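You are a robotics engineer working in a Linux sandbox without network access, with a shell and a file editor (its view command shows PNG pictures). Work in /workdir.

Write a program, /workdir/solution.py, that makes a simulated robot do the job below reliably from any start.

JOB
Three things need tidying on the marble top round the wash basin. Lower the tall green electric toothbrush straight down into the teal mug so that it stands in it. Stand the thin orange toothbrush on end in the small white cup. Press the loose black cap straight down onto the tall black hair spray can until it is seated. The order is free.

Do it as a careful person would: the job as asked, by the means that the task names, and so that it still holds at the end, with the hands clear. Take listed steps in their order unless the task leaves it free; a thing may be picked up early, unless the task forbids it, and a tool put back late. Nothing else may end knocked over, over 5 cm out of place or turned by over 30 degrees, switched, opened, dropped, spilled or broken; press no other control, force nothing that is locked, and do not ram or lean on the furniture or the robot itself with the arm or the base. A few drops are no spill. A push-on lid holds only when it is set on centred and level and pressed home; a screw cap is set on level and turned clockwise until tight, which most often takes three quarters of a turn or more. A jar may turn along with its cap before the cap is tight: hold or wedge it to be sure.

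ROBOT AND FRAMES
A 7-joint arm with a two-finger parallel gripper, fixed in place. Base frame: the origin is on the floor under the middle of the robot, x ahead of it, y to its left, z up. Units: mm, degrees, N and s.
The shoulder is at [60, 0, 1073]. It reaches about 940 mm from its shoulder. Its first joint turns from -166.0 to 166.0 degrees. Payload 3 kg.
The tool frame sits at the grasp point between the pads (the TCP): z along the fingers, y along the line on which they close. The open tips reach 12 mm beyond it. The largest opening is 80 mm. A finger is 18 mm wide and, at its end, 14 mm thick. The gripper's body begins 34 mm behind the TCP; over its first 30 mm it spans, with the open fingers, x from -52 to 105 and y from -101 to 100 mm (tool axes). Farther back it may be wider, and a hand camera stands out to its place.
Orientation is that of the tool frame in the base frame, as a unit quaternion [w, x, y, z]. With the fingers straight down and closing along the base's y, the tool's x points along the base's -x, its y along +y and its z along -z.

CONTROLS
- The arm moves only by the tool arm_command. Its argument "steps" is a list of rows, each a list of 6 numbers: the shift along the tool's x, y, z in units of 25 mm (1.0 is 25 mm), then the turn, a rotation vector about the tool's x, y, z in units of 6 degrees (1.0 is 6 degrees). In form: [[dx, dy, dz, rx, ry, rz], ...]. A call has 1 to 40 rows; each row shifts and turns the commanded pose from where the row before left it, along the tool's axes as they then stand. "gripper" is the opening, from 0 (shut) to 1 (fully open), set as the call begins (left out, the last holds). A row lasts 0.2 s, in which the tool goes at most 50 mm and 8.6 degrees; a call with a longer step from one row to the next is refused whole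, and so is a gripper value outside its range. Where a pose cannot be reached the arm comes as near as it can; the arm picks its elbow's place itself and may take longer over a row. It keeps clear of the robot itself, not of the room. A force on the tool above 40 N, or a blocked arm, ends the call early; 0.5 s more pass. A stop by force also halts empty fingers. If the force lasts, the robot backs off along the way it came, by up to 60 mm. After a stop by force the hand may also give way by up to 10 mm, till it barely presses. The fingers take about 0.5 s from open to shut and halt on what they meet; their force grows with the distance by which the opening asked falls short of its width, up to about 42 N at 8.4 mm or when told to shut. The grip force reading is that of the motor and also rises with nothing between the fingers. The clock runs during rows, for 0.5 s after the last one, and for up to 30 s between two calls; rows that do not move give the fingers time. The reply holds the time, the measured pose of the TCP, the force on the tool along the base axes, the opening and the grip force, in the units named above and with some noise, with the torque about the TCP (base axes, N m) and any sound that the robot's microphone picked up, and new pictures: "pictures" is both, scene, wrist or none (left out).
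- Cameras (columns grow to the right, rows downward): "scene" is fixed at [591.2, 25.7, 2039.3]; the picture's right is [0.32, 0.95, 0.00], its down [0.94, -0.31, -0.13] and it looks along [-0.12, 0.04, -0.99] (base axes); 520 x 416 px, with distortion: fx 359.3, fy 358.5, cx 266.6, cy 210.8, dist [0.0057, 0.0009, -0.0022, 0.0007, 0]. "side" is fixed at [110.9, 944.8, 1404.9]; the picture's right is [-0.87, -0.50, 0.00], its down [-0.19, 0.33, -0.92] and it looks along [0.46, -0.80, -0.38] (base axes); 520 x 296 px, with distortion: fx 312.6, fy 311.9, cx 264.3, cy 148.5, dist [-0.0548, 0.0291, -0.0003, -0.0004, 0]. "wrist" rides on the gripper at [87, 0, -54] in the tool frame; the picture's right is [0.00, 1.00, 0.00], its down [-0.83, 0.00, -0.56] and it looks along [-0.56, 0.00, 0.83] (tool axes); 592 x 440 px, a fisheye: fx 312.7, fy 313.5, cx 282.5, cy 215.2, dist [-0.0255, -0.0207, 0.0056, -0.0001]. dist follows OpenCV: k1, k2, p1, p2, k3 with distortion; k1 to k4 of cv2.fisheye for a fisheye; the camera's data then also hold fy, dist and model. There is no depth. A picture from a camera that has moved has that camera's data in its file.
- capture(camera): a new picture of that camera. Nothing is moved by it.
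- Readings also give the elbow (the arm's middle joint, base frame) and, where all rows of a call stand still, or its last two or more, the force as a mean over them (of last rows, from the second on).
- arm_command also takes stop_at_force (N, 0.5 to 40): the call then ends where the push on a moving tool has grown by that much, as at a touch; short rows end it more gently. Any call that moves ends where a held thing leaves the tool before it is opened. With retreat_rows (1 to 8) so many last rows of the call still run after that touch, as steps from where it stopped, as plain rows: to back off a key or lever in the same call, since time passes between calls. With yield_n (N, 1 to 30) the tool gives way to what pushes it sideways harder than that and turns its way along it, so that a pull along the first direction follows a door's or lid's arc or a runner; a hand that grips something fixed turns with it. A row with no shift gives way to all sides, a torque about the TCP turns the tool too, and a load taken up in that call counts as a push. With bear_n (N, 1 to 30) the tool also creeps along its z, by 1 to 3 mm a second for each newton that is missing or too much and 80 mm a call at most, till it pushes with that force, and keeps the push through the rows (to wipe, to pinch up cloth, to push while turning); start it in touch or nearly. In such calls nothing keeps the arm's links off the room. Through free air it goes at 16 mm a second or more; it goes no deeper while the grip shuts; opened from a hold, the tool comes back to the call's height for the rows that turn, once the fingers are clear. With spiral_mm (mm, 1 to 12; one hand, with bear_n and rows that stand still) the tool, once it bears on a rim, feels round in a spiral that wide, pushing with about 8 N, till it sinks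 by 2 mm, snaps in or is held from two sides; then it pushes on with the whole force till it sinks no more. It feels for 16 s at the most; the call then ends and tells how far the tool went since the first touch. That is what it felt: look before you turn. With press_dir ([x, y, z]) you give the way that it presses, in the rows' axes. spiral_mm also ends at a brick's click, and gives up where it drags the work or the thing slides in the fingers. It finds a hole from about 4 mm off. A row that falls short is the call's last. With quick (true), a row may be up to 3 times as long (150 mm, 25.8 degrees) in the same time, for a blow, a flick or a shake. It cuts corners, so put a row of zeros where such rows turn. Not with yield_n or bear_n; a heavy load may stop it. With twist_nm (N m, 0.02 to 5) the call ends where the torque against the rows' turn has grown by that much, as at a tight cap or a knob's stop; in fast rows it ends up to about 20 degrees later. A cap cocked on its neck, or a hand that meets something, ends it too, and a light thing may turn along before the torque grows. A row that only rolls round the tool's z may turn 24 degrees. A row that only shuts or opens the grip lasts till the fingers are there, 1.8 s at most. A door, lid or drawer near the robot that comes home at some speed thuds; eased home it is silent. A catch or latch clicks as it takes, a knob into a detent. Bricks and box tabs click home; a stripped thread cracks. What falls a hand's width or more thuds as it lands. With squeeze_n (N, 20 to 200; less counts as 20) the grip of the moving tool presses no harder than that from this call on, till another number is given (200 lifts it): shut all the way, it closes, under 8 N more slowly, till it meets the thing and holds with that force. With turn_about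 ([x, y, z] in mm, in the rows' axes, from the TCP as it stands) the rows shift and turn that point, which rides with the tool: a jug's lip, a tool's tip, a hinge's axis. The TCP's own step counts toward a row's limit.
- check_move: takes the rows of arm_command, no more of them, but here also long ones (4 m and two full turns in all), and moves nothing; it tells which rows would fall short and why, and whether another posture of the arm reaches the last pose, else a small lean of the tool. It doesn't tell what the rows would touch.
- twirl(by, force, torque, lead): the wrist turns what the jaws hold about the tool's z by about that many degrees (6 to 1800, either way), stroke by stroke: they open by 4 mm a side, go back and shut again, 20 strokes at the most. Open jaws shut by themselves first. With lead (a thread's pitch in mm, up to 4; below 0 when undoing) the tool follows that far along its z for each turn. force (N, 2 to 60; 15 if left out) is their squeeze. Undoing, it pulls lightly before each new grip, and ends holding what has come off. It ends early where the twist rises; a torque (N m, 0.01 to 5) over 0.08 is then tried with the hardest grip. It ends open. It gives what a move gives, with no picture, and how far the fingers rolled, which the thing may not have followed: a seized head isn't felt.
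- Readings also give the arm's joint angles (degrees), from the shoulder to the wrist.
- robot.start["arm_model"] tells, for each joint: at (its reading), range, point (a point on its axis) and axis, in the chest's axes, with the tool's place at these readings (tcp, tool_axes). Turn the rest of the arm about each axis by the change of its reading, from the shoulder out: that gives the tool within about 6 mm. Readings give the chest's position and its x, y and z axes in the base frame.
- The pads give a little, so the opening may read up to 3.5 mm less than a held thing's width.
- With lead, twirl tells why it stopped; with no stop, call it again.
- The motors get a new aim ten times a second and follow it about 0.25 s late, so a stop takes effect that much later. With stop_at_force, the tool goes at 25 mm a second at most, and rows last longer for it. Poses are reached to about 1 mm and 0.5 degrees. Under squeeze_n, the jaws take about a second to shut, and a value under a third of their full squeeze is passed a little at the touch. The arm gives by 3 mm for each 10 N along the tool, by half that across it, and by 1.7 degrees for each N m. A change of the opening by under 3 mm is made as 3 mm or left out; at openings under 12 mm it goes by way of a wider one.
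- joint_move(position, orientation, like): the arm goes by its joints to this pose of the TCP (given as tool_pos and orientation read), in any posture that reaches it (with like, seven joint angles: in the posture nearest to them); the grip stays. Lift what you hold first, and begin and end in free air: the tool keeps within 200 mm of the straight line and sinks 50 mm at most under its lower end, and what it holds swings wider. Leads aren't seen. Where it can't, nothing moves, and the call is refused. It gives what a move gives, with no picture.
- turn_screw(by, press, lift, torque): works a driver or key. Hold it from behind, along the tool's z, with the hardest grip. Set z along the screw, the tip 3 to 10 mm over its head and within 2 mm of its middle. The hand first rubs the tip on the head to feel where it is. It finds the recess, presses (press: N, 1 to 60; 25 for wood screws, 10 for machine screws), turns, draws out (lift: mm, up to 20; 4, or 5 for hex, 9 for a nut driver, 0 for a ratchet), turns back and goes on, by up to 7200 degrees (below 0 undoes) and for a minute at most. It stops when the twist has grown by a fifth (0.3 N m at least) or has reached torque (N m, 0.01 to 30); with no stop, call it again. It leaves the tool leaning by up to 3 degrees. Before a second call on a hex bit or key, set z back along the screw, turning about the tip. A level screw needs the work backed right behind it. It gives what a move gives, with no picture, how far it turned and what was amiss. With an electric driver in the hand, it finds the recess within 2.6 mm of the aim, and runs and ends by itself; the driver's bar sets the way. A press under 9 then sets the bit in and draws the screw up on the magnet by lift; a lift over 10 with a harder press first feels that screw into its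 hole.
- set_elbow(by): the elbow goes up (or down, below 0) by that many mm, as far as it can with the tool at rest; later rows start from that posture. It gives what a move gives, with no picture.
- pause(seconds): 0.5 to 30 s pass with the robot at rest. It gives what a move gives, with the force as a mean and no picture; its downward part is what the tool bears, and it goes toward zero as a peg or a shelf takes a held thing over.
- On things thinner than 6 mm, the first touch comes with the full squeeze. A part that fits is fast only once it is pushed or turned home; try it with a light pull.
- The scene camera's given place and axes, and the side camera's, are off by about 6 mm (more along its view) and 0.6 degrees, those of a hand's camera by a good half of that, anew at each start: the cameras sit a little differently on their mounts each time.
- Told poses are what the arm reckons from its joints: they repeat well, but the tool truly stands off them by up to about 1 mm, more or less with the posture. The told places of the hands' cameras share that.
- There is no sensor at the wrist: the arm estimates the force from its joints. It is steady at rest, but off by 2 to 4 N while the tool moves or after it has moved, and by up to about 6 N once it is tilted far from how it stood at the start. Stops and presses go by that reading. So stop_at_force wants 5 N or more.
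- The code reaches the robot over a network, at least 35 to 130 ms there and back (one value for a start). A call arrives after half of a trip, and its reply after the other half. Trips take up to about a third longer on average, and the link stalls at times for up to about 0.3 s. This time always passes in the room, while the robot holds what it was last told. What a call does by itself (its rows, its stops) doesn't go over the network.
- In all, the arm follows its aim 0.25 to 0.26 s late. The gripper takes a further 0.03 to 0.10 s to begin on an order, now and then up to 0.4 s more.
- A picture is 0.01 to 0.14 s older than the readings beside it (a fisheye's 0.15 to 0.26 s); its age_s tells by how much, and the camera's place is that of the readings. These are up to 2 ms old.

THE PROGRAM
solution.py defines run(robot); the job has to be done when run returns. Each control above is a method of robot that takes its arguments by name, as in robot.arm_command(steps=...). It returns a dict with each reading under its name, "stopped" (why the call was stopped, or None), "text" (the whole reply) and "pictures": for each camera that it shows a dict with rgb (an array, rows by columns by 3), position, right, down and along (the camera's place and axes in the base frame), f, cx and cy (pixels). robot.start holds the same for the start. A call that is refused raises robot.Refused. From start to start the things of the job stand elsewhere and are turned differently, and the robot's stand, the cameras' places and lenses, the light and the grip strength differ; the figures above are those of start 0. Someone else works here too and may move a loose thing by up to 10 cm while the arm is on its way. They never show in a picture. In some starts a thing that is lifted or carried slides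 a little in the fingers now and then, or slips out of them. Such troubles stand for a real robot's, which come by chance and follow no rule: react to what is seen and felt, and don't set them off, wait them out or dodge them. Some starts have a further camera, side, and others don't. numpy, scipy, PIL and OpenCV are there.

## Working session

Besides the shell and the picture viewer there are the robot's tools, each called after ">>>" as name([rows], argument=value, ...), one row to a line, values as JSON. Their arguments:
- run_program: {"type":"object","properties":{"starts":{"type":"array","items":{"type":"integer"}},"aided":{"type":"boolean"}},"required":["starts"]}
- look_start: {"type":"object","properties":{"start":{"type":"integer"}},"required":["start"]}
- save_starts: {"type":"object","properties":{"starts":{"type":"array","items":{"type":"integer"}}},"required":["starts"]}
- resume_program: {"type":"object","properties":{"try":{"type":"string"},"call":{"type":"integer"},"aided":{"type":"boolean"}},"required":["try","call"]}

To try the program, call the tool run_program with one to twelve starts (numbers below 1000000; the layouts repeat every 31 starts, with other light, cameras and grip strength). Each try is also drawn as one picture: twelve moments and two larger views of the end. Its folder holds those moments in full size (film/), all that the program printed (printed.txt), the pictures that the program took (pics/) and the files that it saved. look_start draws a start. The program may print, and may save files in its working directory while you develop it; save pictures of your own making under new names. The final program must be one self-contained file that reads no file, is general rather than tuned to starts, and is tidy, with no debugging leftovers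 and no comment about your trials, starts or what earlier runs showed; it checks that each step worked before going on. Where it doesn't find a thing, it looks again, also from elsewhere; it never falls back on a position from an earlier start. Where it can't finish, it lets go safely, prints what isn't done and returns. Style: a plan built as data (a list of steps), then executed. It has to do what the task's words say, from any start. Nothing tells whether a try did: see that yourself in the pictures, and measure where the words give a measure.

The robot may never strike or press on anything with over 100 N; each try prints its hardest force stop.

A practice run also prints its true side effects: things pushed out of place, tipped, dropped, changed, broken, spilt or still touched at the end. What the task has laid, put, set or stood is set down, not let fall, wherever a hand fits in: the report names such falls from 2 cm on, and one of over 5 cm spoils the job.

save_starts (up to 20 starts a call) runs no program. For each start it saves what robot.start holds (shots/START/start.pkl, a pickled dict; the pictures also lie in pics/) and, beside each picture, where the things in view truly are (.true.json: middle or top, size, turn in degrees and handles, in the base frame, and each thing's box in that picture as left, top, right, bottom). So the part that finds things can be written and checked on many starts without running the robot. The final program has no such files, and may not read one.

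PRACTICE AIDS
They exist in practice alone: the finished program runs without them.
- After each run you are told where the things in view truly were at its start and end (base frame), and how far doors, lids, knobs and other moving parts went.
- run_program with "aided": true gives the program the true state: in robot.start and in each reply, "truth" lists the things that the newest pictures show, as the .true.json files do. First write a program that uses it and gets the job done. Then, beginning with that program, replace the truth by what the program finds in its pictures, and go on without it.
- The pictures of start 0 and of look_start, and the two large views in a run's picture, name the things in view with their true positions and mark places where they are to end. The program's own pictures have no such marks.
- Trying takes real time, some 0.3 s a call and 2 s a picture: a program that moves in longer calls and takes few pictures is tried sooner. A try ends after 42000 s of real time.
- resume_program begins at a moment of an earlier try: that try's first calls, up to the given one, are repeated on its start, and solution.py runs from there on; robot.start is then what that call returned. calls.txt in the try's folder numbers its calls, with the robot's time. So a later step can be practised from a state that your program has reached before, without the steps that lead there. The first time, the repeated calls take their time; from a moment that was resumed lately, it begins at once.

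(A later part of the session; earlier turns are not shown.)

```bash
cd /workdir; cat src/10_base.py src/20_camera.py src/25_room.py
```

```text
"""Tidy the wash basin: electric toothbrush into the mug, thin toothbrush into the cup, cap onto the can.

Lengths are in mm, angles in degrees, and places in the robot's base frame unless said otherwise.
"""
import itertools
from collections import namedtuple
from contextlib import contextmanager
from dataclasses import dataclass, replace

import cv2
import numpy as np
from scipy.ndimage import map_coordinates
from scipy.optimize import least_squares
from scipy.sparse.csgraph import dijkstra
from scipy.spatial.transform import Rotation

UP = np.array([0.0, 0.0, 1.0])


class Trouble(Exception):
    """An attempt cannot go on as planned."""


class Lost(Trouble):
    """A thing has been looked for everywhere in vain."""


# ---------------------------------------------------------------- geometry

def unit(v):
    return v / np.maximum(np.linalg.norm(v, axis=-1, keepdims=True), 1e-9)


def turn(vector):
    """Rotation matrix of a rotation vector in degrees."""
    return Rotation.from_rotvec(np.asarray(vector, float), degrees=True).as_matrix()


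def turn_vector(rot):
    return Rotation.from_matrix(rot).as_rotvec(degrees=True)


def turn_between(a, b):
    """The smallest rotation that takes direction a to direction b."""
    normal = np.cross(a, b)
    return turn(unit(normal) * np.degrees(np.arctan2(np.linalg.norm(normal), a @ b)))


def angle_between(a, b):
    return float(np.degrees(np.arccos(np.clip(unit(a) @ unit(b), -1, 1))))


def heading(degrees):
    a = np.radians(degrees)
    return np.stack([np.cos(a), np.sin(a), np.zeros_like(a)], -1)


def bearing(v):
    return float(np.degrees(np.arctan2(v[1], v[0])))


def hand_turn(azimuth, tilt, camera_ahead):
    """Tool axes with the fingers tilted from straight down towards the azimuth, closing level."""
    sides = 1.0 if camera_ahead else -1.0
    return turn([0, 0, azimuth]) @ turn([0, -tilt, 0]) @ np.diag([sides, -sides, -1.0])


class Pose(namedtuple("Pose", "pos rot")):
    def shifted(self, by):
        return Pose(self.pos + by, self.rot)

    def backed(self, distance):
        return self.shifted(-distance * self.rot[:, 2])

    def towards(self, other, share):
        swing = turn(share * turn_vector(self.rot.T @ other.rot))
        return Pose(self.pos + share * (other.pos - self.pos), self.rot @ swing)

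    def gap(self, other):
        return float(np.linalg.norm(other.pos - self.pos)), float(np.linalg.norm(turn_vector(self.rot.T @ other.rot)))


# ---------------------------------------------------------------- the things

# A piece of a turned solid between two heights along its axis. The cue names the colour that tells it from
# what is around it. Its edges are the Sides, the Foot ring, the Top ring or a whole Ring; f and t bound a label.
# A part that is proud stands out so far from the axis towards the camera.
Part = namedtuple("Part", "h0 r0 h1 r1 cue edges proud", defaults=(0,))
# The bulk lists cylinders (h0, h1, radius) that contain the thing; up to the core it has its first part's colour.
Model = namedtuple("Model", "name height core rest_height bulk parts")

ELECTRIC = Model("electric toothbrush", 218, 135, 14.5, ((0, 141, 15), (141, 190, 5), (190, 218, 16)), (
    Part(0, 14.2, 100, 14.5, "green", "SF"), Part(100, 14.5, 139, 11.8, "green", "ST"),
    Part(146, 4.6, 190, 3.8, "pale", "S")))
BRUSH = Model("orange toothbrush", 180, 130, 5, ((0, 150, 6), (150, 180, 9)), (
    Part(1, 3, 10, 5.9, "orange", "SF"), Part(10, 5.9, 102, 5.9, "orange", "S"),
    Part(102, 6.0, 140, 3.1, "orange", "S"), Part(140, 3.1, 150, 4.6, "orange", "S"),
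    Part(153, 5, 177, 5, "pale", "Sf", 9)))
MUG = Model("teal mug", 95, 90, 31, ((0, 95, 35),), (Part(0, 27.3, 95, 33.5, "teal", "SFT"),))
CUP = Model("white cup", 70, 70, 28, ((0, 70, 30),), (
    Part(70, 30, 70, 30, "pale", "R"), Part(30, 27, 70, 29.5, "pale", "S"), Part(70, 27, 70, 27, "hollow", "R")))
CAN = Model("spray can", 198, 160, 23.5, ((0, 175, 24), (175, 198, 12)), (
    Part(0, 22.7, 170, 22.7, "black", "SFT"), Part(170.7, 18.5, 170.7, 18.5, "bright", "R"),
    Part(186, 7, 198, 7, "bright", "ST")))
CAP = Model("black cap", 40, 35, 24, ((0, 40, 24),), (Part(0, 23.7, 40, 23.5, "black", "SFT"),))
SOAP = Model("soap dispenser", 188, 70, 30, ((0, 140, 40), (140, 188, 30)), (Part(15, 27, 90, 29, "blue", "SFT"),))
GEL = Model("shower gel", 197, 95, 27, ((0, 165, 43), (165, 197, 20)), (
    Part(58, 28, 90, 28, "olive", "ft"), Part(178, 18, 194, 18, "pale", "ST")))
SHAMPOO = Model("shampoo", 166, 160, 22, ((0, 135, 36), (135, 166, 20)), (Part(135, 17, 164, 17, "navy", "SFT"),))
ROSE = Model("rose water", 88, 68, 14, ((0, 88, 17),), (Part(55, 13, 70, 13, "pink", "SF"),))
VESSEL_FLOOR = 4.0
CAP_SEAT = 170.0


@dataclass(frozen=True)
class Thing:
    """A model at a place: the middle of its foot and the direction from there to its top."""
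    model: Model
    foot: np.ndarray
    axis: np.ndarray

    def at(self, height):
        return self.foot + np.multiply.outer(height, self.axis)

    @property
    def tilt(self):
        return angle_between(self.axis, UP)

    def rings(self, grow=0.0):
        """For each cylinder of the bulk, points round both its ends."""
        spokes = heading(np.arange(0, 360, 30.0)) @ turn_between(UP, self.axis).T
        return [(self.at(np.array([h0, h1]))[:, None] + (r + grow) * spokes).reshape(-1, 3) for h0, h1, r in self.model.bulk]

    def seen_from(self, pose):
        return replace(self, foot=(self.foot - pose.pos) @ pose.rot, axis=self.axis @ pose.rot)

    def carried_by(self, pose):
        return replace(self, foot=pose.pos + pose.rot @ self.foot, axis=pose.rot @ self.axis)

    def offset(self, other):
        """The largest shift of either end between two places of the same thing."""
        ends = np.array([0.0, self.model.height])
        return float(np.linalg.norm(self.at(ends) - other.at(ends), axis=1).max())


# ---------------------------------------------------------------- the vanity

COUNTER = 880.0
RIM_HEIGHT = 13.0
BASIN = np.array([235.0, 278.0])
RIM = np.array([227.0, 267.0])
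BOWL_MIDDLE, BOWL = np.array([-25.0, 0.0]), np.array([158.0, 212.0])
BOWL_PROFILE = ((0, 0.25, 0.5, 0.75, 0.9, 1.0), (-122, -119, -103, -70, -35, 13))
TAP_MIDDLE, TAP_HALF = np.array([120.0, -10.0, 40.0]), np.array([80.0, 22.0, 55.0])
SIDE_WALLS, MIRROR_FRAME = 570.0, 274.0
BACK_EDGE = 288.0
SEALANT = 292.5
COUNTER_HALF_WIDTH = 480.0
WING_FRONT = -97.0


def ellipse_distance(xy, half_axes):
    """Signed distance from an ellipse about the origin, good near its edge."""
    k = np.linalg.norm(xy / half_axes, axis=-1)
    return k * (k - 1) / np.maximum(np.linalg.norm(xy / half_axes ** 2, axis=-1), 1e-9)


class Vanity:
    """The wash stand's own frame: origin on the counter level mid-basin, x towards the mirror."""

    def __init__(self, x, y, yaw):
        self.origin, self.yaw, self.rot = np.array([x, y, COUNTER]), yaw, turn([0, 0, yaw])

    def local(self, points):
        return (points - self.origin) @ self.rot

    def world(self, points):
        return np.asarray(points, float) @ self.rot.T + self.origin

    @staticmethod
    def edge_margin(p):
        """How far inside the counter's outline local points lie."""
        front = np.maximum(p[..., 0] - WING_FRONT, -ellipse_distance(p[..., :2] - [60, 0], np.array([350.0, 385.0])))
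        return np.minimum(np.minimum(BACK_EDGE - p[..., 0], COUNTER_HALF_WIDTH - np.abs(p[..., 1])), front)

    @staticmethod
    def surface(p):
        """The height of the marble, the basin's rim or its bowl under local points."""
        basin = np.interp(np.linalg.norm((p[..., :2] - BOWL_MIDDLE) / BOWL, axis=-1), *BOWL_PROFILE)
        return np.where(np.linalg.norm(p[..., :2] / RIM, axis=-1) < 1, basin, 0.0)

    def marble_margin(self, p):
        return np.minimum(self.edge_margin(p), ellipse_distance(p[..., :2], RIM))

    def spots(self, step, basin_too=False):
        """A grid of places on the marble."""
        x, y = np.meshgrid(np.arange(-300, BACK_EDGE, step), np.arange(-COUNTER_HALF_WIDTH, COUNTER_HALF_WIDTH, step))
        p = np.stack([x.ravel(), y.ravel(), np.zeros(x.size)], -1)
        return self.world(p[(self.edge_margin(p) if basin_too else self.marble_margin(p)) > 0])
# ---------------------------------------------------------------- the hand and its camera

def box(x, y, z):
    return np.array(list(itertools.product(x, y, z)), float)


def finger_pieces(opening):
    """The fingers as convex pieces in the tool frame."""
    w = opening / 2
    tip = box((-9, 9), (w, w + 14), (-9, 12))
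    shank = np.vstack([box((-9, 9), (w, w + 14), [-9]), box((-10, 10), (w + 8, w + 27), [-34])])
    return [piece * [1, side, 1] for piece in (tip, shank) for side in (1, -1)]


PALM = [box((-19, 21), (y, y + 20), (-34, -60)) for y in range(-100, 100, 20)]
PADS = np.array([[3.0, 43.6, 0.4], [3.0, -43.6, 0.4]])


def ramp(value, low, high):
    return np.clip((value - low) / (high - low), 0, 1)


def hue(red, blue, reach):
    return lambda light, r, b: ramp(np.hypot(r - red, b - blue) / reach, 1.0, 0.2)


# How much a pixel looks like a colour, from its log brightness and its log red and blue against green,
# all taken relative to the white of the basin.
CUES = {
    "green": hue(-0.33, -0.14, 0.36), "teal": hue(-0.72, -0.03, 0.68), "orange": hue(0.47, -0.62, 0.6),
    "pale": hue(0.0, 0.0, 0.15), "blue": hue(-0.7, 0.3, 0.7), "olive": hue(-0.03, -0.45, 0.3),
    "navy": hue(-0.15, 0.3, 0.3), "pink": hue(0.45, 0.15, 0.4),
    "black": lambda light, r, b: ramp(light, -0.35, -2.05) * ramp(r, -0.3, -0.15) * 2,
    "hollow": lambda light, r, b: ramp(light, 0.2, -1.2) * 2.5,
    "bright": lambda light, r, b: ramp(light, -1.2, 0.0) * hue(0.0, -0.03, 0.4)(light, r, b),
    "cool": lambda light, r, b: np.clip(b - r, -0.4, 0.4) * 6,
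}


class Eye:
    """What is known of the hand camera: the error of its mount, and how white looks in it."""

    def __init__(self):
        self.mount_error, self.white = np.zeros(6), np.full(3, 5.0)


class View:
    """A picture of the hand camera. Pixels that show the hand read as NaN."""
    FIELD = 1.03

    def __init__(self, eye, picture, tool, opening):
        self.eye, self.tool, self.load = eye, tool, None
        axes = np.array([picture["right"], picture["down"], picture["along"]], float).T
        self.told = Pose(np.array(picture["position"], float), Rotation.from_matrix(axes).as_matrix())
        self.focus, self.centre = np.array([picture["f"], picture["fy"]]), np.array([picture["cx"], picture["cy"]])
        self.lens = np.array([1.0, *picture["dist"][:4]])[::-1]
        self.colour = np.log(cv2.GaussianBlur(np.asarray(picture["rgb"], np.float32), (0, 0), 0.7) + 6)
        self.remount()
        hand = np.zeros(self.colour.shape[:2], np.uint8)
        for piece in finger_pieces(opening) + PALM:
            self.paint(hand, tool.pos + piece @ tool.rot.T, 1)
        self.hidden = cv2.dilate(hand, np.ones((11, 11))) > 0

    def remount(self):
        error = self.eye.mount_error
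        self.pos = self.told.pos + self.told.rot @ error[:3]
        self.rot, self.cues = self.told.rot @ turn(error[3:]), {}

    def project(self, points, field=FIELD):
        q = (points - self.pos) @ self.rot
        off = np.hypot(q[..., 0], q[..., 1]) + 1e-9
        angle = np.arctan2(off, q[..., 2])
        scale = np.where(angle < field, angle * np.polyval(self.lens, np.minimum(angle, 1.2) ** 2) / off, np.nan)
        return self.centre + self.focus * q[..., :2] * scale[..., None]

    def rays(self, pixels):
        q = (pixels - self.centre) / self.focus
        bent = np.linalg.norm(q, axis=-1, keepdims=True)
        angle = bent
        for _ in range(8):
            angle = bent / np.polyval(self.lens, np.minimum(angle, 1.2) ** 2)
        return np.concatenate([unit(q) * np.sin(angle), np.cos(angle)], -1) @ self.rot.T

    def on_counter(self, pixels):
        rays = self.rays(pixels)
        return self.pos + rays * (COUNTER - self.pos[2]) / rays[..., 2:]

    def pixel_size(self, points):
        return np.linalg.norm(points - self.pos, axis=-1) / self.focus[0]

    def paint(self, image, points, value):
        pixels = self.project(points, field=1.5)
        pixels = pixels[np.isfinite(pixels[:, 0])]
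        if len(pixels) > 2:
            cv2.fillConvexPoly(image, cv2.convexHull(pixels.round().astype(np.int32)), value)

    def cue(self, name):
        if name not in self.cues:
            c = (self.colour - self.eye.white).astype(np.float32)
            image = CUES[name](c.mean(2), c[..., 0] - c[..., 1], c[..., 2] - c[..., 1])
            self.cues[name] = np.where(self.hidden, np.nan, image)
        return self.cues[name]

    def read(self, image, points, order=1):
        """An image's values where points show in it."""
        pixels = np.nan_to_num(self.project(points), nan=-9.0)
        return map_coordinates(image, [pixels[..., 1], pixels[..., 0]], order=order, cval=np.nan)
# ---------------------------------------------------------------- finding the vanity, calibrating the camera

def basin_ring(grow, height):
    t = np.linspace(0, 2 * np.pi, 90, endpoint=False)
    return np.column_stack([(BASIN + grow) * heading(np.degrees(t))[:, :2], np.full(len(t), height)])


def vanity_score(views, places, width):
    """How clearly the basin's edge and the sealant along the back show, for places (x, y, yaw) of the vanity."""
    rot = turn(np.outer(places[:, 2], UP))
    origin = np.column_stack([places[:, :2], np.full(len(places), COUNTER)])[:, None]
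    line = np.array([[SEALANT, y, 3.0] for y in np.linspace(-420, 460, 45)])
    across, score = np.array([width, 0, 0]), 0.0
    for view in views:
        def cool(points):
            return view.read(view.cue("cool"), origin + points @ rot.transpose(0, 2, 1))
        edge = cool(basin_ring(-width, 6)) - cool(basin_ring(width, 6))
        ridge = cool(line) - np.maximum(cool(line + across + [4, 0, 0]), cool(line - across - [4, 0, 0]))
        score += np.nansum(np.clip(edge, -0.3, 0.7), 1) + np.nansum(np.clip(ridge, 0, 0.7), 1)
    return score / len(views) / 90


def refine_vanity(views, vanity):
    place = np.array([*vanity.origin[:2], vanity.yaw])
    around = box((-1, 0, 1), (-1, 0, 1), (-0.3, 0, 0.3))
    for step, width in ((8, 12), (4, 7), (2, 4), (1, 3), (0.4, 3)):
        for _ in range(8):
            places = place + step * around
            scores = vanity_score(views, places, width)
            place = places[scores.argmax()]
    return Vanity(*place), scores.max()


def find_vanity(view):
    """The vanity in a picture from above, or None."""
    ahead = bearing(view.pos + 400 * view.rot[:, 2])
    places = box(np.arange(350, 750, 20), np.arange(-400, 400, 20), ahead + np.arange(-75, 76, 15))
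    places[:, :2] = places[:, :2] @ turn([0, 0, ahead])[:2, :2].T
    best = places[np.argsort(-vanity_score([view], places, 18))[:5]]
    vanity, score = max((refine_vanity([view], Vanity(*place)) for place in best), key=lambda found: found[1])
    return vanity if score > 0.25 else None


def basin_white(views, vanity):
    ring = vanity.world(basin_ring(-35, RIM_HEIGHT))
    return np.array([np.nanmedian([v.read(v.colour[..., c], ring) for v in views]) for c in range(3)])


def marble_matches(views, vanity, slack):
    """Pixels of pairs of views that show the same vein of the marble, as (view, view, pixels, pixels)."""
    step, half = 1.5, 14
    x, y = np.meshgrid(np.arange(-290, BACK_EDGE, step), np.arange(-480, 480, step), indexing="ij")
    local = np.stack([x, y, 0 * x], -1)
    points, maps = vanity.world(local), []
    for view in views:
        grey = view.read(np.where(view.hidden, np.nan, view.colour.mean(2)), points)
        steep = unit(view.pos - points)[..., 2] > 0.45
        usable = np.isfinite(grey) & steep & (view.pixel_size(points) < 2.2) & (vanity.marble_margin(local) > 12)
        grey = np.nan_to_num(grey, nan=5.0).astype(np.float32)
        veins = cv2.GaussianBlur(grey, (0, 0), 0.6) - cv2.GaussianBlur(grey, (0, 0), 4)
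        maps.append((veins, cv2.erode(usable.astype(np.uint8), np.ones((2 * half - 3,) * 2)) > 0))
    matches, wide = [], half + slack
    for a, b in itertools.combinations(range(len(views)), 2):
        found = []
        for i, j in 8 * np.argwhere((maps[a][1] & maps[b][1])[wide:-wide:8, wide:-wide:8]) + wide:
            fit = cv2.matchTemplate(maps[b][0][i - wide:i + wide + 1, j - wide:j + wide + 1],
                                    maps[a][0][i - half:i + half + 1, j - half:j + half + 1], cv2.TM_CCOEFF_NORMED)
            u, v = np.unravel_index(fit.argmax(), fit.shape)
            if fit[u, v] > 0.7 and 0 < min(u, v) and max(u, v) < 2 * slack:
                shift = np.array([u + vertex(*fit[u - 1:u + 2, v]) - slack, v + vertex(*fit[u, v - 1:v + 2]) - slack, 0])
                found.append((views[a].project(points[i, j]), views[b].project(points[i, j] + vanity.rot @ shift * step)))
        if found:
            matches.append((views[a], views[b], *np.array(found).transpose(1, 0, 2)))
    return matches


def vertex(before, peak, after):
    """Where the parabola through three equally spaced values has its top, from the middle one."""
    return 0.5 * (before - after) / np.minimum(before - 2 * peak + after, -1e-9)


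def pad_guess(view):
    return view.project(view.tool.pos + PADS @ view.tool.rot.T)


def pad_pixels(views):
    """Where the middles of the two black finger pads show in views taken with the hand wide open, or None."""
    light, middles = np.exp(np.max([view.colour.mean(2) for view in views], 0)), []
    for u, v in pad_guess(views[0]).round().astype(int):
        dark, bright = (np.median(light[v - r:v + r, u - r:u + r]) for r in (6, 50))
        black = (light < dark + 0.35 * (bright - dark)).astype(np.uint8)
        _, labels, stats, centres = cv2.connectedComponentsWithStats(black, connectivity=4)
        if not 1600 < stats[labels[v, u], cv2.CC_STAT_AREA] < 2900:
            return None
        middles.append(centres[labels[v, u]])
    return np.array(middles)


def calibrate(eye, views, vanity):
    """Corrects the camera's mount so that all views agree on the marble's veins and show the pads where they are."""
    def disagreement(error):
        eye.mount_error = error
        for view in views:
            view.remount()
        gaps = np.concatenate([[0], *((a.on_counter(in_a) - b.on_counter(in_b))[:, :2].ravel()
                                      for a, b, in_a, in_b in matches)])
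        veins = np.sign(gaps) * np.sqrt(np.log1p((6 * gaps / slack) ** 2) / len(gaps))
        marks = [] if pads is None else np.ravel(pad_guess(views[0]) - pads)
        return np.concatenate([2 * slack * veins, np.multiply(5, marks), error / [8, 8, 8, 1, 1, 1]])

    pads = pad_pixels(views)
    for slack in (11, 4):
        matches = marble_matches(views, vanity, slack)
        disagreement(least_squares(disagreement, eye.mount_error).x)
```

```bash
cd /workdir; cat src/30_vision.py src/35_tracker.py
```

```text
# ---------------------------------------------------------------- finding things by their outlines

Edge = namedtuple("Edge", "points normals weights part")


def outline(model, feet, axes, camera):
    """The edges that a model shows to a camera, for a batch of places. Points that crowd together weigh less."""
    feet, axes = feet[:, None], axes[:, None]
    level = np.sum((camera - feet) * axes, -1)
    radial = camera - feet - level[..., None] * axes
    near = unit(radial)
    sideways = np.cross(axes, near)
    arc = np.linspace(-0.85, 0.85, 7)
    for part in model.parts:
        slope = (part.r1 - part.r0) / max(part.h1 - part.h0, 1)
        graze = np.arccos(np.clip((part.r0 + slope * (level - part.h0)) / np.linalg.norm(radial, axis=-1), -1, 1))
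        front, back = arc * graze, np.pi + arc * (np.pi - graze)
        count = max(int((part.h1 - part.h0) / 12), 3)
        along = np.tile(part.h0 + (np.arange(count) + 0.5) / count * (part.h1 - part.h0), 2)
        curves = {"S": (along, graze * np.repeat([-1, 1], count)),
                  "F": (part.h0, np.where(level > part.h0, front, back)),
                  "T": (part.h1, np.where(level > part.h1, back, front)),
                  "f": (part.h0, front / 2), "t": (part.h1, front / 2),
                  "R": (part.h1, np.linspace(0, 2 * np.pi, 16, endpoint=False) + 0 * graze)}
        for kind in part.edges:
            height, angle = np.reshape(curves[kind][0], (-1, 1)), curves[kind][1][..., None]
            spoke = np.cos(angle) * near + np.sin(angle) * sideways
            points = feet + part.proud * near + height * axes + (part.r0 + slope * (height - part.h0)) * spoke
            normals = np.cross(axes + slope * spoke if kind == "S" else np.cross(axes, spoke), unit(points - camera))
            spread = np.minimum(np.ptp(angle, axis=1), 1) * (np.linalg.norm(normals, axis=-1) if kind == "S" else 1)
            middle = feet + part.proud * near + axes * (part.h0 + part.h1) / 2 + part.r0 * spoke * (kind in "ft")
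            normals = unit(normals) * np.sign(np.sum(normals * (points - middle), -1, keepdims=True))
            yield Edge(points, normals, np.broadcast_to(ramp(spread, 0.1, 0.45), points.shape[:2]), part)


def cover(view, things, grow=2.0):
    """For each pixel, the distance to the nearest of the things that shows there."""
    image = np.full(view.hidden.shape, 1e4, np.float32)
    pieces = [ring for thing in things + ([view.load] if view.load else []) for ring in thing.rings(grow)]
    for distance, k in sorted(((np.linalg.norm(p - view.pos, axis=1).min(), k) for k, p in enumerate(pieces)), reverse=True):
        view.paint(image, pieces[k], float(distance))
    return image


def uncovered(view, covers, points):
    return view.read(covers, points, order=0) > np.linalg.norm(points - view.pos, axis=-1)


class Sight:
    """Some views in which to find one thing, with the other things that may hide it."""

    def __init__(self, views, model, others):
        self.model, self.views = model, [(view, cover(view, others)) for view in views]
        # Where less than so many outlines' worth shows, the score is cut in proportion.
        self.least = 0.35 if len(views) == 1 else 1.0

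    def colour(self, cue, points):
        """How strongly a colour shows at some points, on the mean."""
        values = np.concatenate([view.read(view.cue(cue), points) for view, _ in self.views])
        return np.nansum(values) / max(np.isfinite(values).sum(), 1)

    def contrast(self, feet, axes, width):
        """For a batch of places: the mean step in colour across the outline, and how many outlines' worth shows."""
        total, seen, count = 0.0, 0.0, 0
        for view, covers in self.views:
            for edge in outline(self.model, feet, axes, view.pos):
                reach = np.maximum(width, 2 * view.pixel_size(edge.points))[..., None]
                part, cue = edge.part, view.cue(edge.part.cue)
                outer = edge.points + edge.normals * (np.minimum(reach, 1.8) if part.cue == "hollow" else reach)
                inner = edge.points - edge.normals * np.minimum(reach, (part.r0 + part.r1) / 2)
                step = view.read(cue, inner) - view.read(cue, outer)
                shown = edge.weights * (np.isfinite(step) & uncovered(view, covers, edge.points))
                total += (shown * np.clip(np.nan_to_num(step), -0.3, 0.6)).sum(1) / 0.6
                seen, count = seen + shown.sum(1), count + shown.shape[1]
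        whole = count / len(self.views)
        return total / np.maximum(seen, whole * self.least), seen / whole

    def judge(self, thing):
        score, shown = self.contrast(thing.foot[None], thing.axis[None], 2.0)
        return float(score[0]), float(shown[0])

    def edges(self, thing, reach):
        """The edges found near the outline: model points, normals, offsets along these, and weights.

        Blur makes a part look thicker or thinner; the last result holds each part's effect on the offsets.
        """
        found, steps = [], np.linspace(-1, 1, 29)
        for view, covers in self.views:
            for edge in outline(self.model, thing.foot[None], thing.axis[None], view.pos):
                points, normals = edge.points[0], edge.normals[0]
                pixel = view.pixel_size(points)
                offsets = np.outer(np.maximum(reach, 3 * pixel) + 1.5 * pixel, steps)
                values = view.read(view.cue(edge.part.cue), points[:, None] + normals[:, None] * offsets[..., None])
                fall = np.nan_to_num(values[:, :-4] - values[:, 4:], nan=-1.0)
                rows, k = np.arange(len(points)), (fall * (1 - 0.5 * steps[2:-2] ** 2))[:, 1:-1].argmax(1) + 1
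                before, peak, after = fall[rows, k - 1], fall[rows, k], fall[rows, k + 1]
                offset = offsets[rows, k + 2] + np.clip(vertex(before, peak, after), -1, 1) * (offsets[:, 1] - offsets[:, 0])
                good = (peak > 0.06) & (np.minimum(before, after) > -0.5) & uncovered(view, covers, points)
                weight = np.sqrt(edge.weights[0] * np.clip(peak / 0.3, 0, 1)) / (pixel + 0.3)
                blur = np.outer(pixel + 0.3, [part is edge.part for part in self.model.parts])
                found.append(np.column_stack([points, normals, offset, weight, blur])[good])
        found = np.vstack(found)
        return found[:, :3], found[:, 3:6], found[:, 6], found[:, 7], found[:, 8:]

    def fit(self, thing, freedom, reach=8.0):
        """The thing moved, within its freedom, until its outline lies on the edges."""
        start, moved = thing, np.zeros(6)
        pivot = start.at(self.model.height / 2)
        shifts, turns = np.diag(freedom.shift), np.diag(np.radians(freedom.turn))
        for reach in (reach, reach / 2, reach / 4, 1.5):
            points, normals, offsets, weights, blur = self.edges(thing, reach)
            rows = np.hstack([normals @ shifts, np.cross(points - pivot, normals) @ turns, 0.4 * blur]) * weights[:, None]
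            wanted, prior = offsets * weights, np.append(moved, np.zeros(blur.shape[1]))
            step, scale = 0 * prior, np.maximum(reach * weights / 2, 1.0)
            for narrowing in (2.0, 1.0, 0.7, 0.5, 0.5):
                trust = 1 / (1 + ((wanted - rows @ step) / (scale * narrowing + 0.3)) ** 2)
                step = np.linalg.solve((rows.T * trust) @ rows + np.eye(len(step)), rows.T @ (trust * wanted) - prior)
            moved += step[:6]
            rot = turn(np.degrees(turns @ moved[3:]))
            thing = replace(start, foot=pivot + shifts @ moved[:3] + rot @ (start.foot - pivot), axis=rot @ start.axis)
        return thing

    def search(self, feet, axes, freedom, width=5.0):
        """The best fit among a batch of places, with its score."""
        part = self.model.parts[0]
        core = feet[:, None] + axes[:, None] * np.linspace(part.h0, self.model.core, 6)[1:, None]
        colour = sum(np.nan_to_num(view.read(view.cue(part.cue), core), nan=0.2).mean(1) for view, _ in self.views)
        likely = np.argsort(-colour)[:2500]
        scores, _ = self.contrast(feet[likely], axes[likely], width)
        results, tried = [], []
        for k in likely[np.argsort(-scores)[:150]]:
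            guess = Thing(self.model, feet[k], axes[k])
            if len(tried) < 5 and all(guess.offset(other) > 15 for other in tried):
                tried.append(guess)
                thing = self.fit(guess, freedom)
                results.append((thing, self.judge(thing)[0]))
        return max(results, key=lambda result: result[1])


# How far a fit may shift a thing along the base axes, and turn it about them.
Freedom = namedtuple("Freedom", "shift turn")
STANDING = Freedom((10, 10, 0), (0, 0, 0))
LYING = Freedom((10, 10, 0), (0, 0, 8))
LOOSE = Freedom((10, 10, 10), (8, 8, 8))
IN_VESSEL = Freedom((4, 4, 1), (4, 4, 0))
# ---------------------------------------------------------------- keeping track of what is where

# Where each of the loose things belongs: in or on what, and with its foot how high above the foot of that.
SEATS = {ELECTRIC: (MUG, VESSEL_FLOOR), BRUSH: (CUP, VESSEL_FLOOR), CAP: (CAN, CAP_SEAT)}
NEEDED = (MUG, ELECTRIC, CUP, BRUSH, CAN, CAP)
BYSTANDERS = (SOAP, GEL, SHAMPOO, ROSE)
# The score from which an outline counts as found.
FOUND = {MUG: 0.6, ELECTRIC: 0.5, CUP: 0.5, BRUSH: 0.5, CAN: 0.35, CAP: 0.6,
         SOAP: 0.3, GEL: 0.3, SHAMPOO: 0.4, ROSE: 0.4}


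class Tracker:
    """The places of the things that are not in the hand, each with the views that show it there."""

    def __init__(self, vanity):
        self.vanity, self.things, self.evidence = vanity, {}, {}
        self.doubted, self.delivered = set(), set()

    def knows(self, model):
        return model in self.things and model not in self.doubted

    def sight(self, model, views):
        return Sight(views, model, [thing for thing in self.things.values() if thing.model is not model])

    def goal(self, model):
        target, height = SEATS[model]
        return Thing(model, self.things[target].at(height), UP)

    def free_spots(self, model, spots, around):
        keep = np.ones(len(spots), bool) if around is None else np.linalg.norm((spots - around)[:, :2], axis=1) < 150
        for other in self.things.values():
            if other.model is not model and other.tilt < 10 and other.foot[2] < COUNTER + 2:
                keep &= np.linalg.norm((spots - other.foot)[:, :2], axis=1) > other.model.bulk[0][2]
        return spots[keep]

    def lying(self, model, views, around):
        """Places of a thing that lies on the marble or in the basin, about the spots that show its colour."""
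        def resting(points):
            height = COUNTER + self.vanity.surface(self.vanity.local(points)) + model.rest_height
            return np.column_stack([points[:, :2], height])

        spots = resting(self.free_spots(model, self.vanity.spots(5, basin_too=True), around))
        colour = sum(np.nan_to_num(view.read(view.cue(model.parts[0].cue), spots)) for view in views)
        spot, angle, share = box(np.argsort(-colour)[:120], np.arange(0, 360, 6.0), (0.2, 0.5, 0.8)).T
        core = model.core * heading(angle)
        feet = resting(spots[spot.astype(int)] - share[:, None] * core)
        ends = resting(feet + core)
        return feet, unit(ends - feet)

    def in_vessel(self, model):
        """Places of a thing in its vessel, upright or leaning."""
        vessel = SEATS[model][0]
        play = vessel.bulk[0][2] - 4 - model.bulk[0][2]
        shifts = play * np.vstack([[0, 0, 0], heading(np.arange(0, 360, 30.0)), heading(np.arange(0, 360, 60.0)) / 2])
        feet, mouths = np.repeat(shifts, len(shifts), 0), np.tile(shifts, (len(shifts), 1))
        return self.goal(model).foot + 0.8 * feet, unit(mouths - 0.8 * feet + vessel.height * UP)

    def candidates(self, model, views, around):
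        """Batches of places where a thing may be, each with its freedom and a handicap for being unusual."""
        spots = self.free_spots(model, self.vanity.spots(6), around)
        yield spots, np.tile(UP, (len(spots), 1)), STANDING, 0.1 if model is BRUSH else 0.0
        if model in SEATS:
            feet, axes = self.lying(model, views, around)
            flat = np.isclose(feet[:, 2], COUNTER + model.rest_height) & np.isclose(axes[:, 2], 0)
            handicap = 0.0 if model is BRUSH else 0.1
            yield feet[flat], axes[flat], LYING, handicap
            yield feet[~flat], axes[~flat], LOOSE, handicap + 0.08

    def best_place(self, model, views, around=None):
        sight, best = self.sight(model, views), (None, -1.0, None)
        for feet, axes, freedom, handicap in self.candidates(model, views, around):
            if len(feet):
                thing, score = sight.search(feet, axes, freedom)
                if score - handicap > best[1]:
                    best = thing, score - handicap, freedom
        if model is BRUSH and best[0] and best[2] is not STANDING:
            return right_way_round(sight, best[0], best[2]), *best[1:]
        return best

    def in_seat(self, model, views):
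        """The thing's best place in or on what it belongs to, with a score that allows for its being half hidden."""
        if model not in SEATS or SEATS[model][0] not in self.things:
            return None, 0.0, None
        sight = self.sight(model, views)
        if model is CAP:
            return self.goal(CAP), sight.colour("black", self.things[CAN].at(np.array([184.0, 190, 196]))), IN_VESSEL
        sight.least = 0.35
        thing, score = sight.search(*self.in_vessel(model), IN_VESSEL)
        return thing, score + 0.15, IN_VESSEL

    def find(self, model, views):
        """Looks for a thing all over the vanity and in its seat, there first if it was put there."""
        self.things.pop(model, None)
        self.doubted.discard(model)
        for search in (self.in_seat, self.best_place)[::1 if model in self.delivered else -1]:
            thing, score, freedom = search(model, views)
            if score > FOUND[model]:
                self.things[model], self.evidence[model] = thing, (views, freedom)
                self.delivered = self.delivered | {model} if freedom is IN_VESSEL else self.delivered - {model}
                return True
        return False

    def follow(self, model, view, closely):
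        """Brings a thing's place up to date with a new view. False if it is no longer there."""
        thing, (views, freedom), sight = self.things[model], self.evidence[model], self.sight(model, [view])
        stay, shown = sight.judge(thing)
        if shown > (0.35 if closely else 0.7):
            if max(stay, sight.judge(sight.fit(thing, freedom, 4))[0]) < FOUND[model] * (0.4 if closely else 0.2):
                return False
            # From very near, the hand's shadow runs into the cap's outline.
            if closely and (model is not CAP or np.linalg.norm(view.pos - thing.at(CAP.height / 2)) > 150):
                views = views[-3:] + [view]
                self.things[model] = self.sight(model, views).fit(thing, freedom, 4)
                self.evidence[model] = views, freedom
        elif closely:
            other, score, _ = self.best_place(model, [view], thing.at(model.core / 2))
            return score < FOUND[model] + 0.15 or other.offset(thing) < 12 or sight.judge(other)[1] < 0.5
        return True

    def is_seated(self, model):
        return self.knows(model) and self.knows(SEATS[model][0]) and model in self.delivered


def right_way_round(sight, brush, freedom):
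    """The toothbrush shows much the same outline end for end; its pale bristles tell which way it lies."""
    def merit(thing):
        return sight.judge(thing)[0] + 0.4 * sight.colour("pale", thing.at(np.array([159.0, 165.0, 171.0])) + 10 * UP)

    turned = [sight.fit(Thing(BRUSH, brush.at(length), -brush.axis), freedom) for length in (145, 160, 175)]
    return max([brush] + turned, key=merit)


class Hold:
    """A thing in the fingers: its place in the tool frame, and how it looked there when it was gripped."""
    TOLERANCE = {ELECTRIC: 0.2, BRUSH: 0.33, CAP: 0.15}

    def __init__(self, thing, view, opening):
        held = thing.seen_from(view.tool)
        self.thing = replace(held, foot=held.foot * [1, 0, 1], axis=unit(held.axis * [1, 0, 1]))
        self.model, self.opening, self.cue = thing.model, opening, thing.model.parts[0].cue
        coloured = ((cover(view, [thing], grow=-1) < 1e3) & (view.cue(self.cue) > 0.6)).astype(np.uint8)
        self.pixels = cv2.morphologyEx(coloured, cv2.MORPH_OPEN, np.ones((9, 9))) > 0

    def lost_share(self, view):
        return np.sum(view.cue(self.cue)[self.pixels] < 0.25) / max(self.pixels.sum(), 500)

    def has_shifted(self, view, opening):
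        thinner = self.model is not CAP and abs(opening - self.opening) > 1.5
        return thinner or self.lost_share(view) > self.TOLERANCE[self.model]
```

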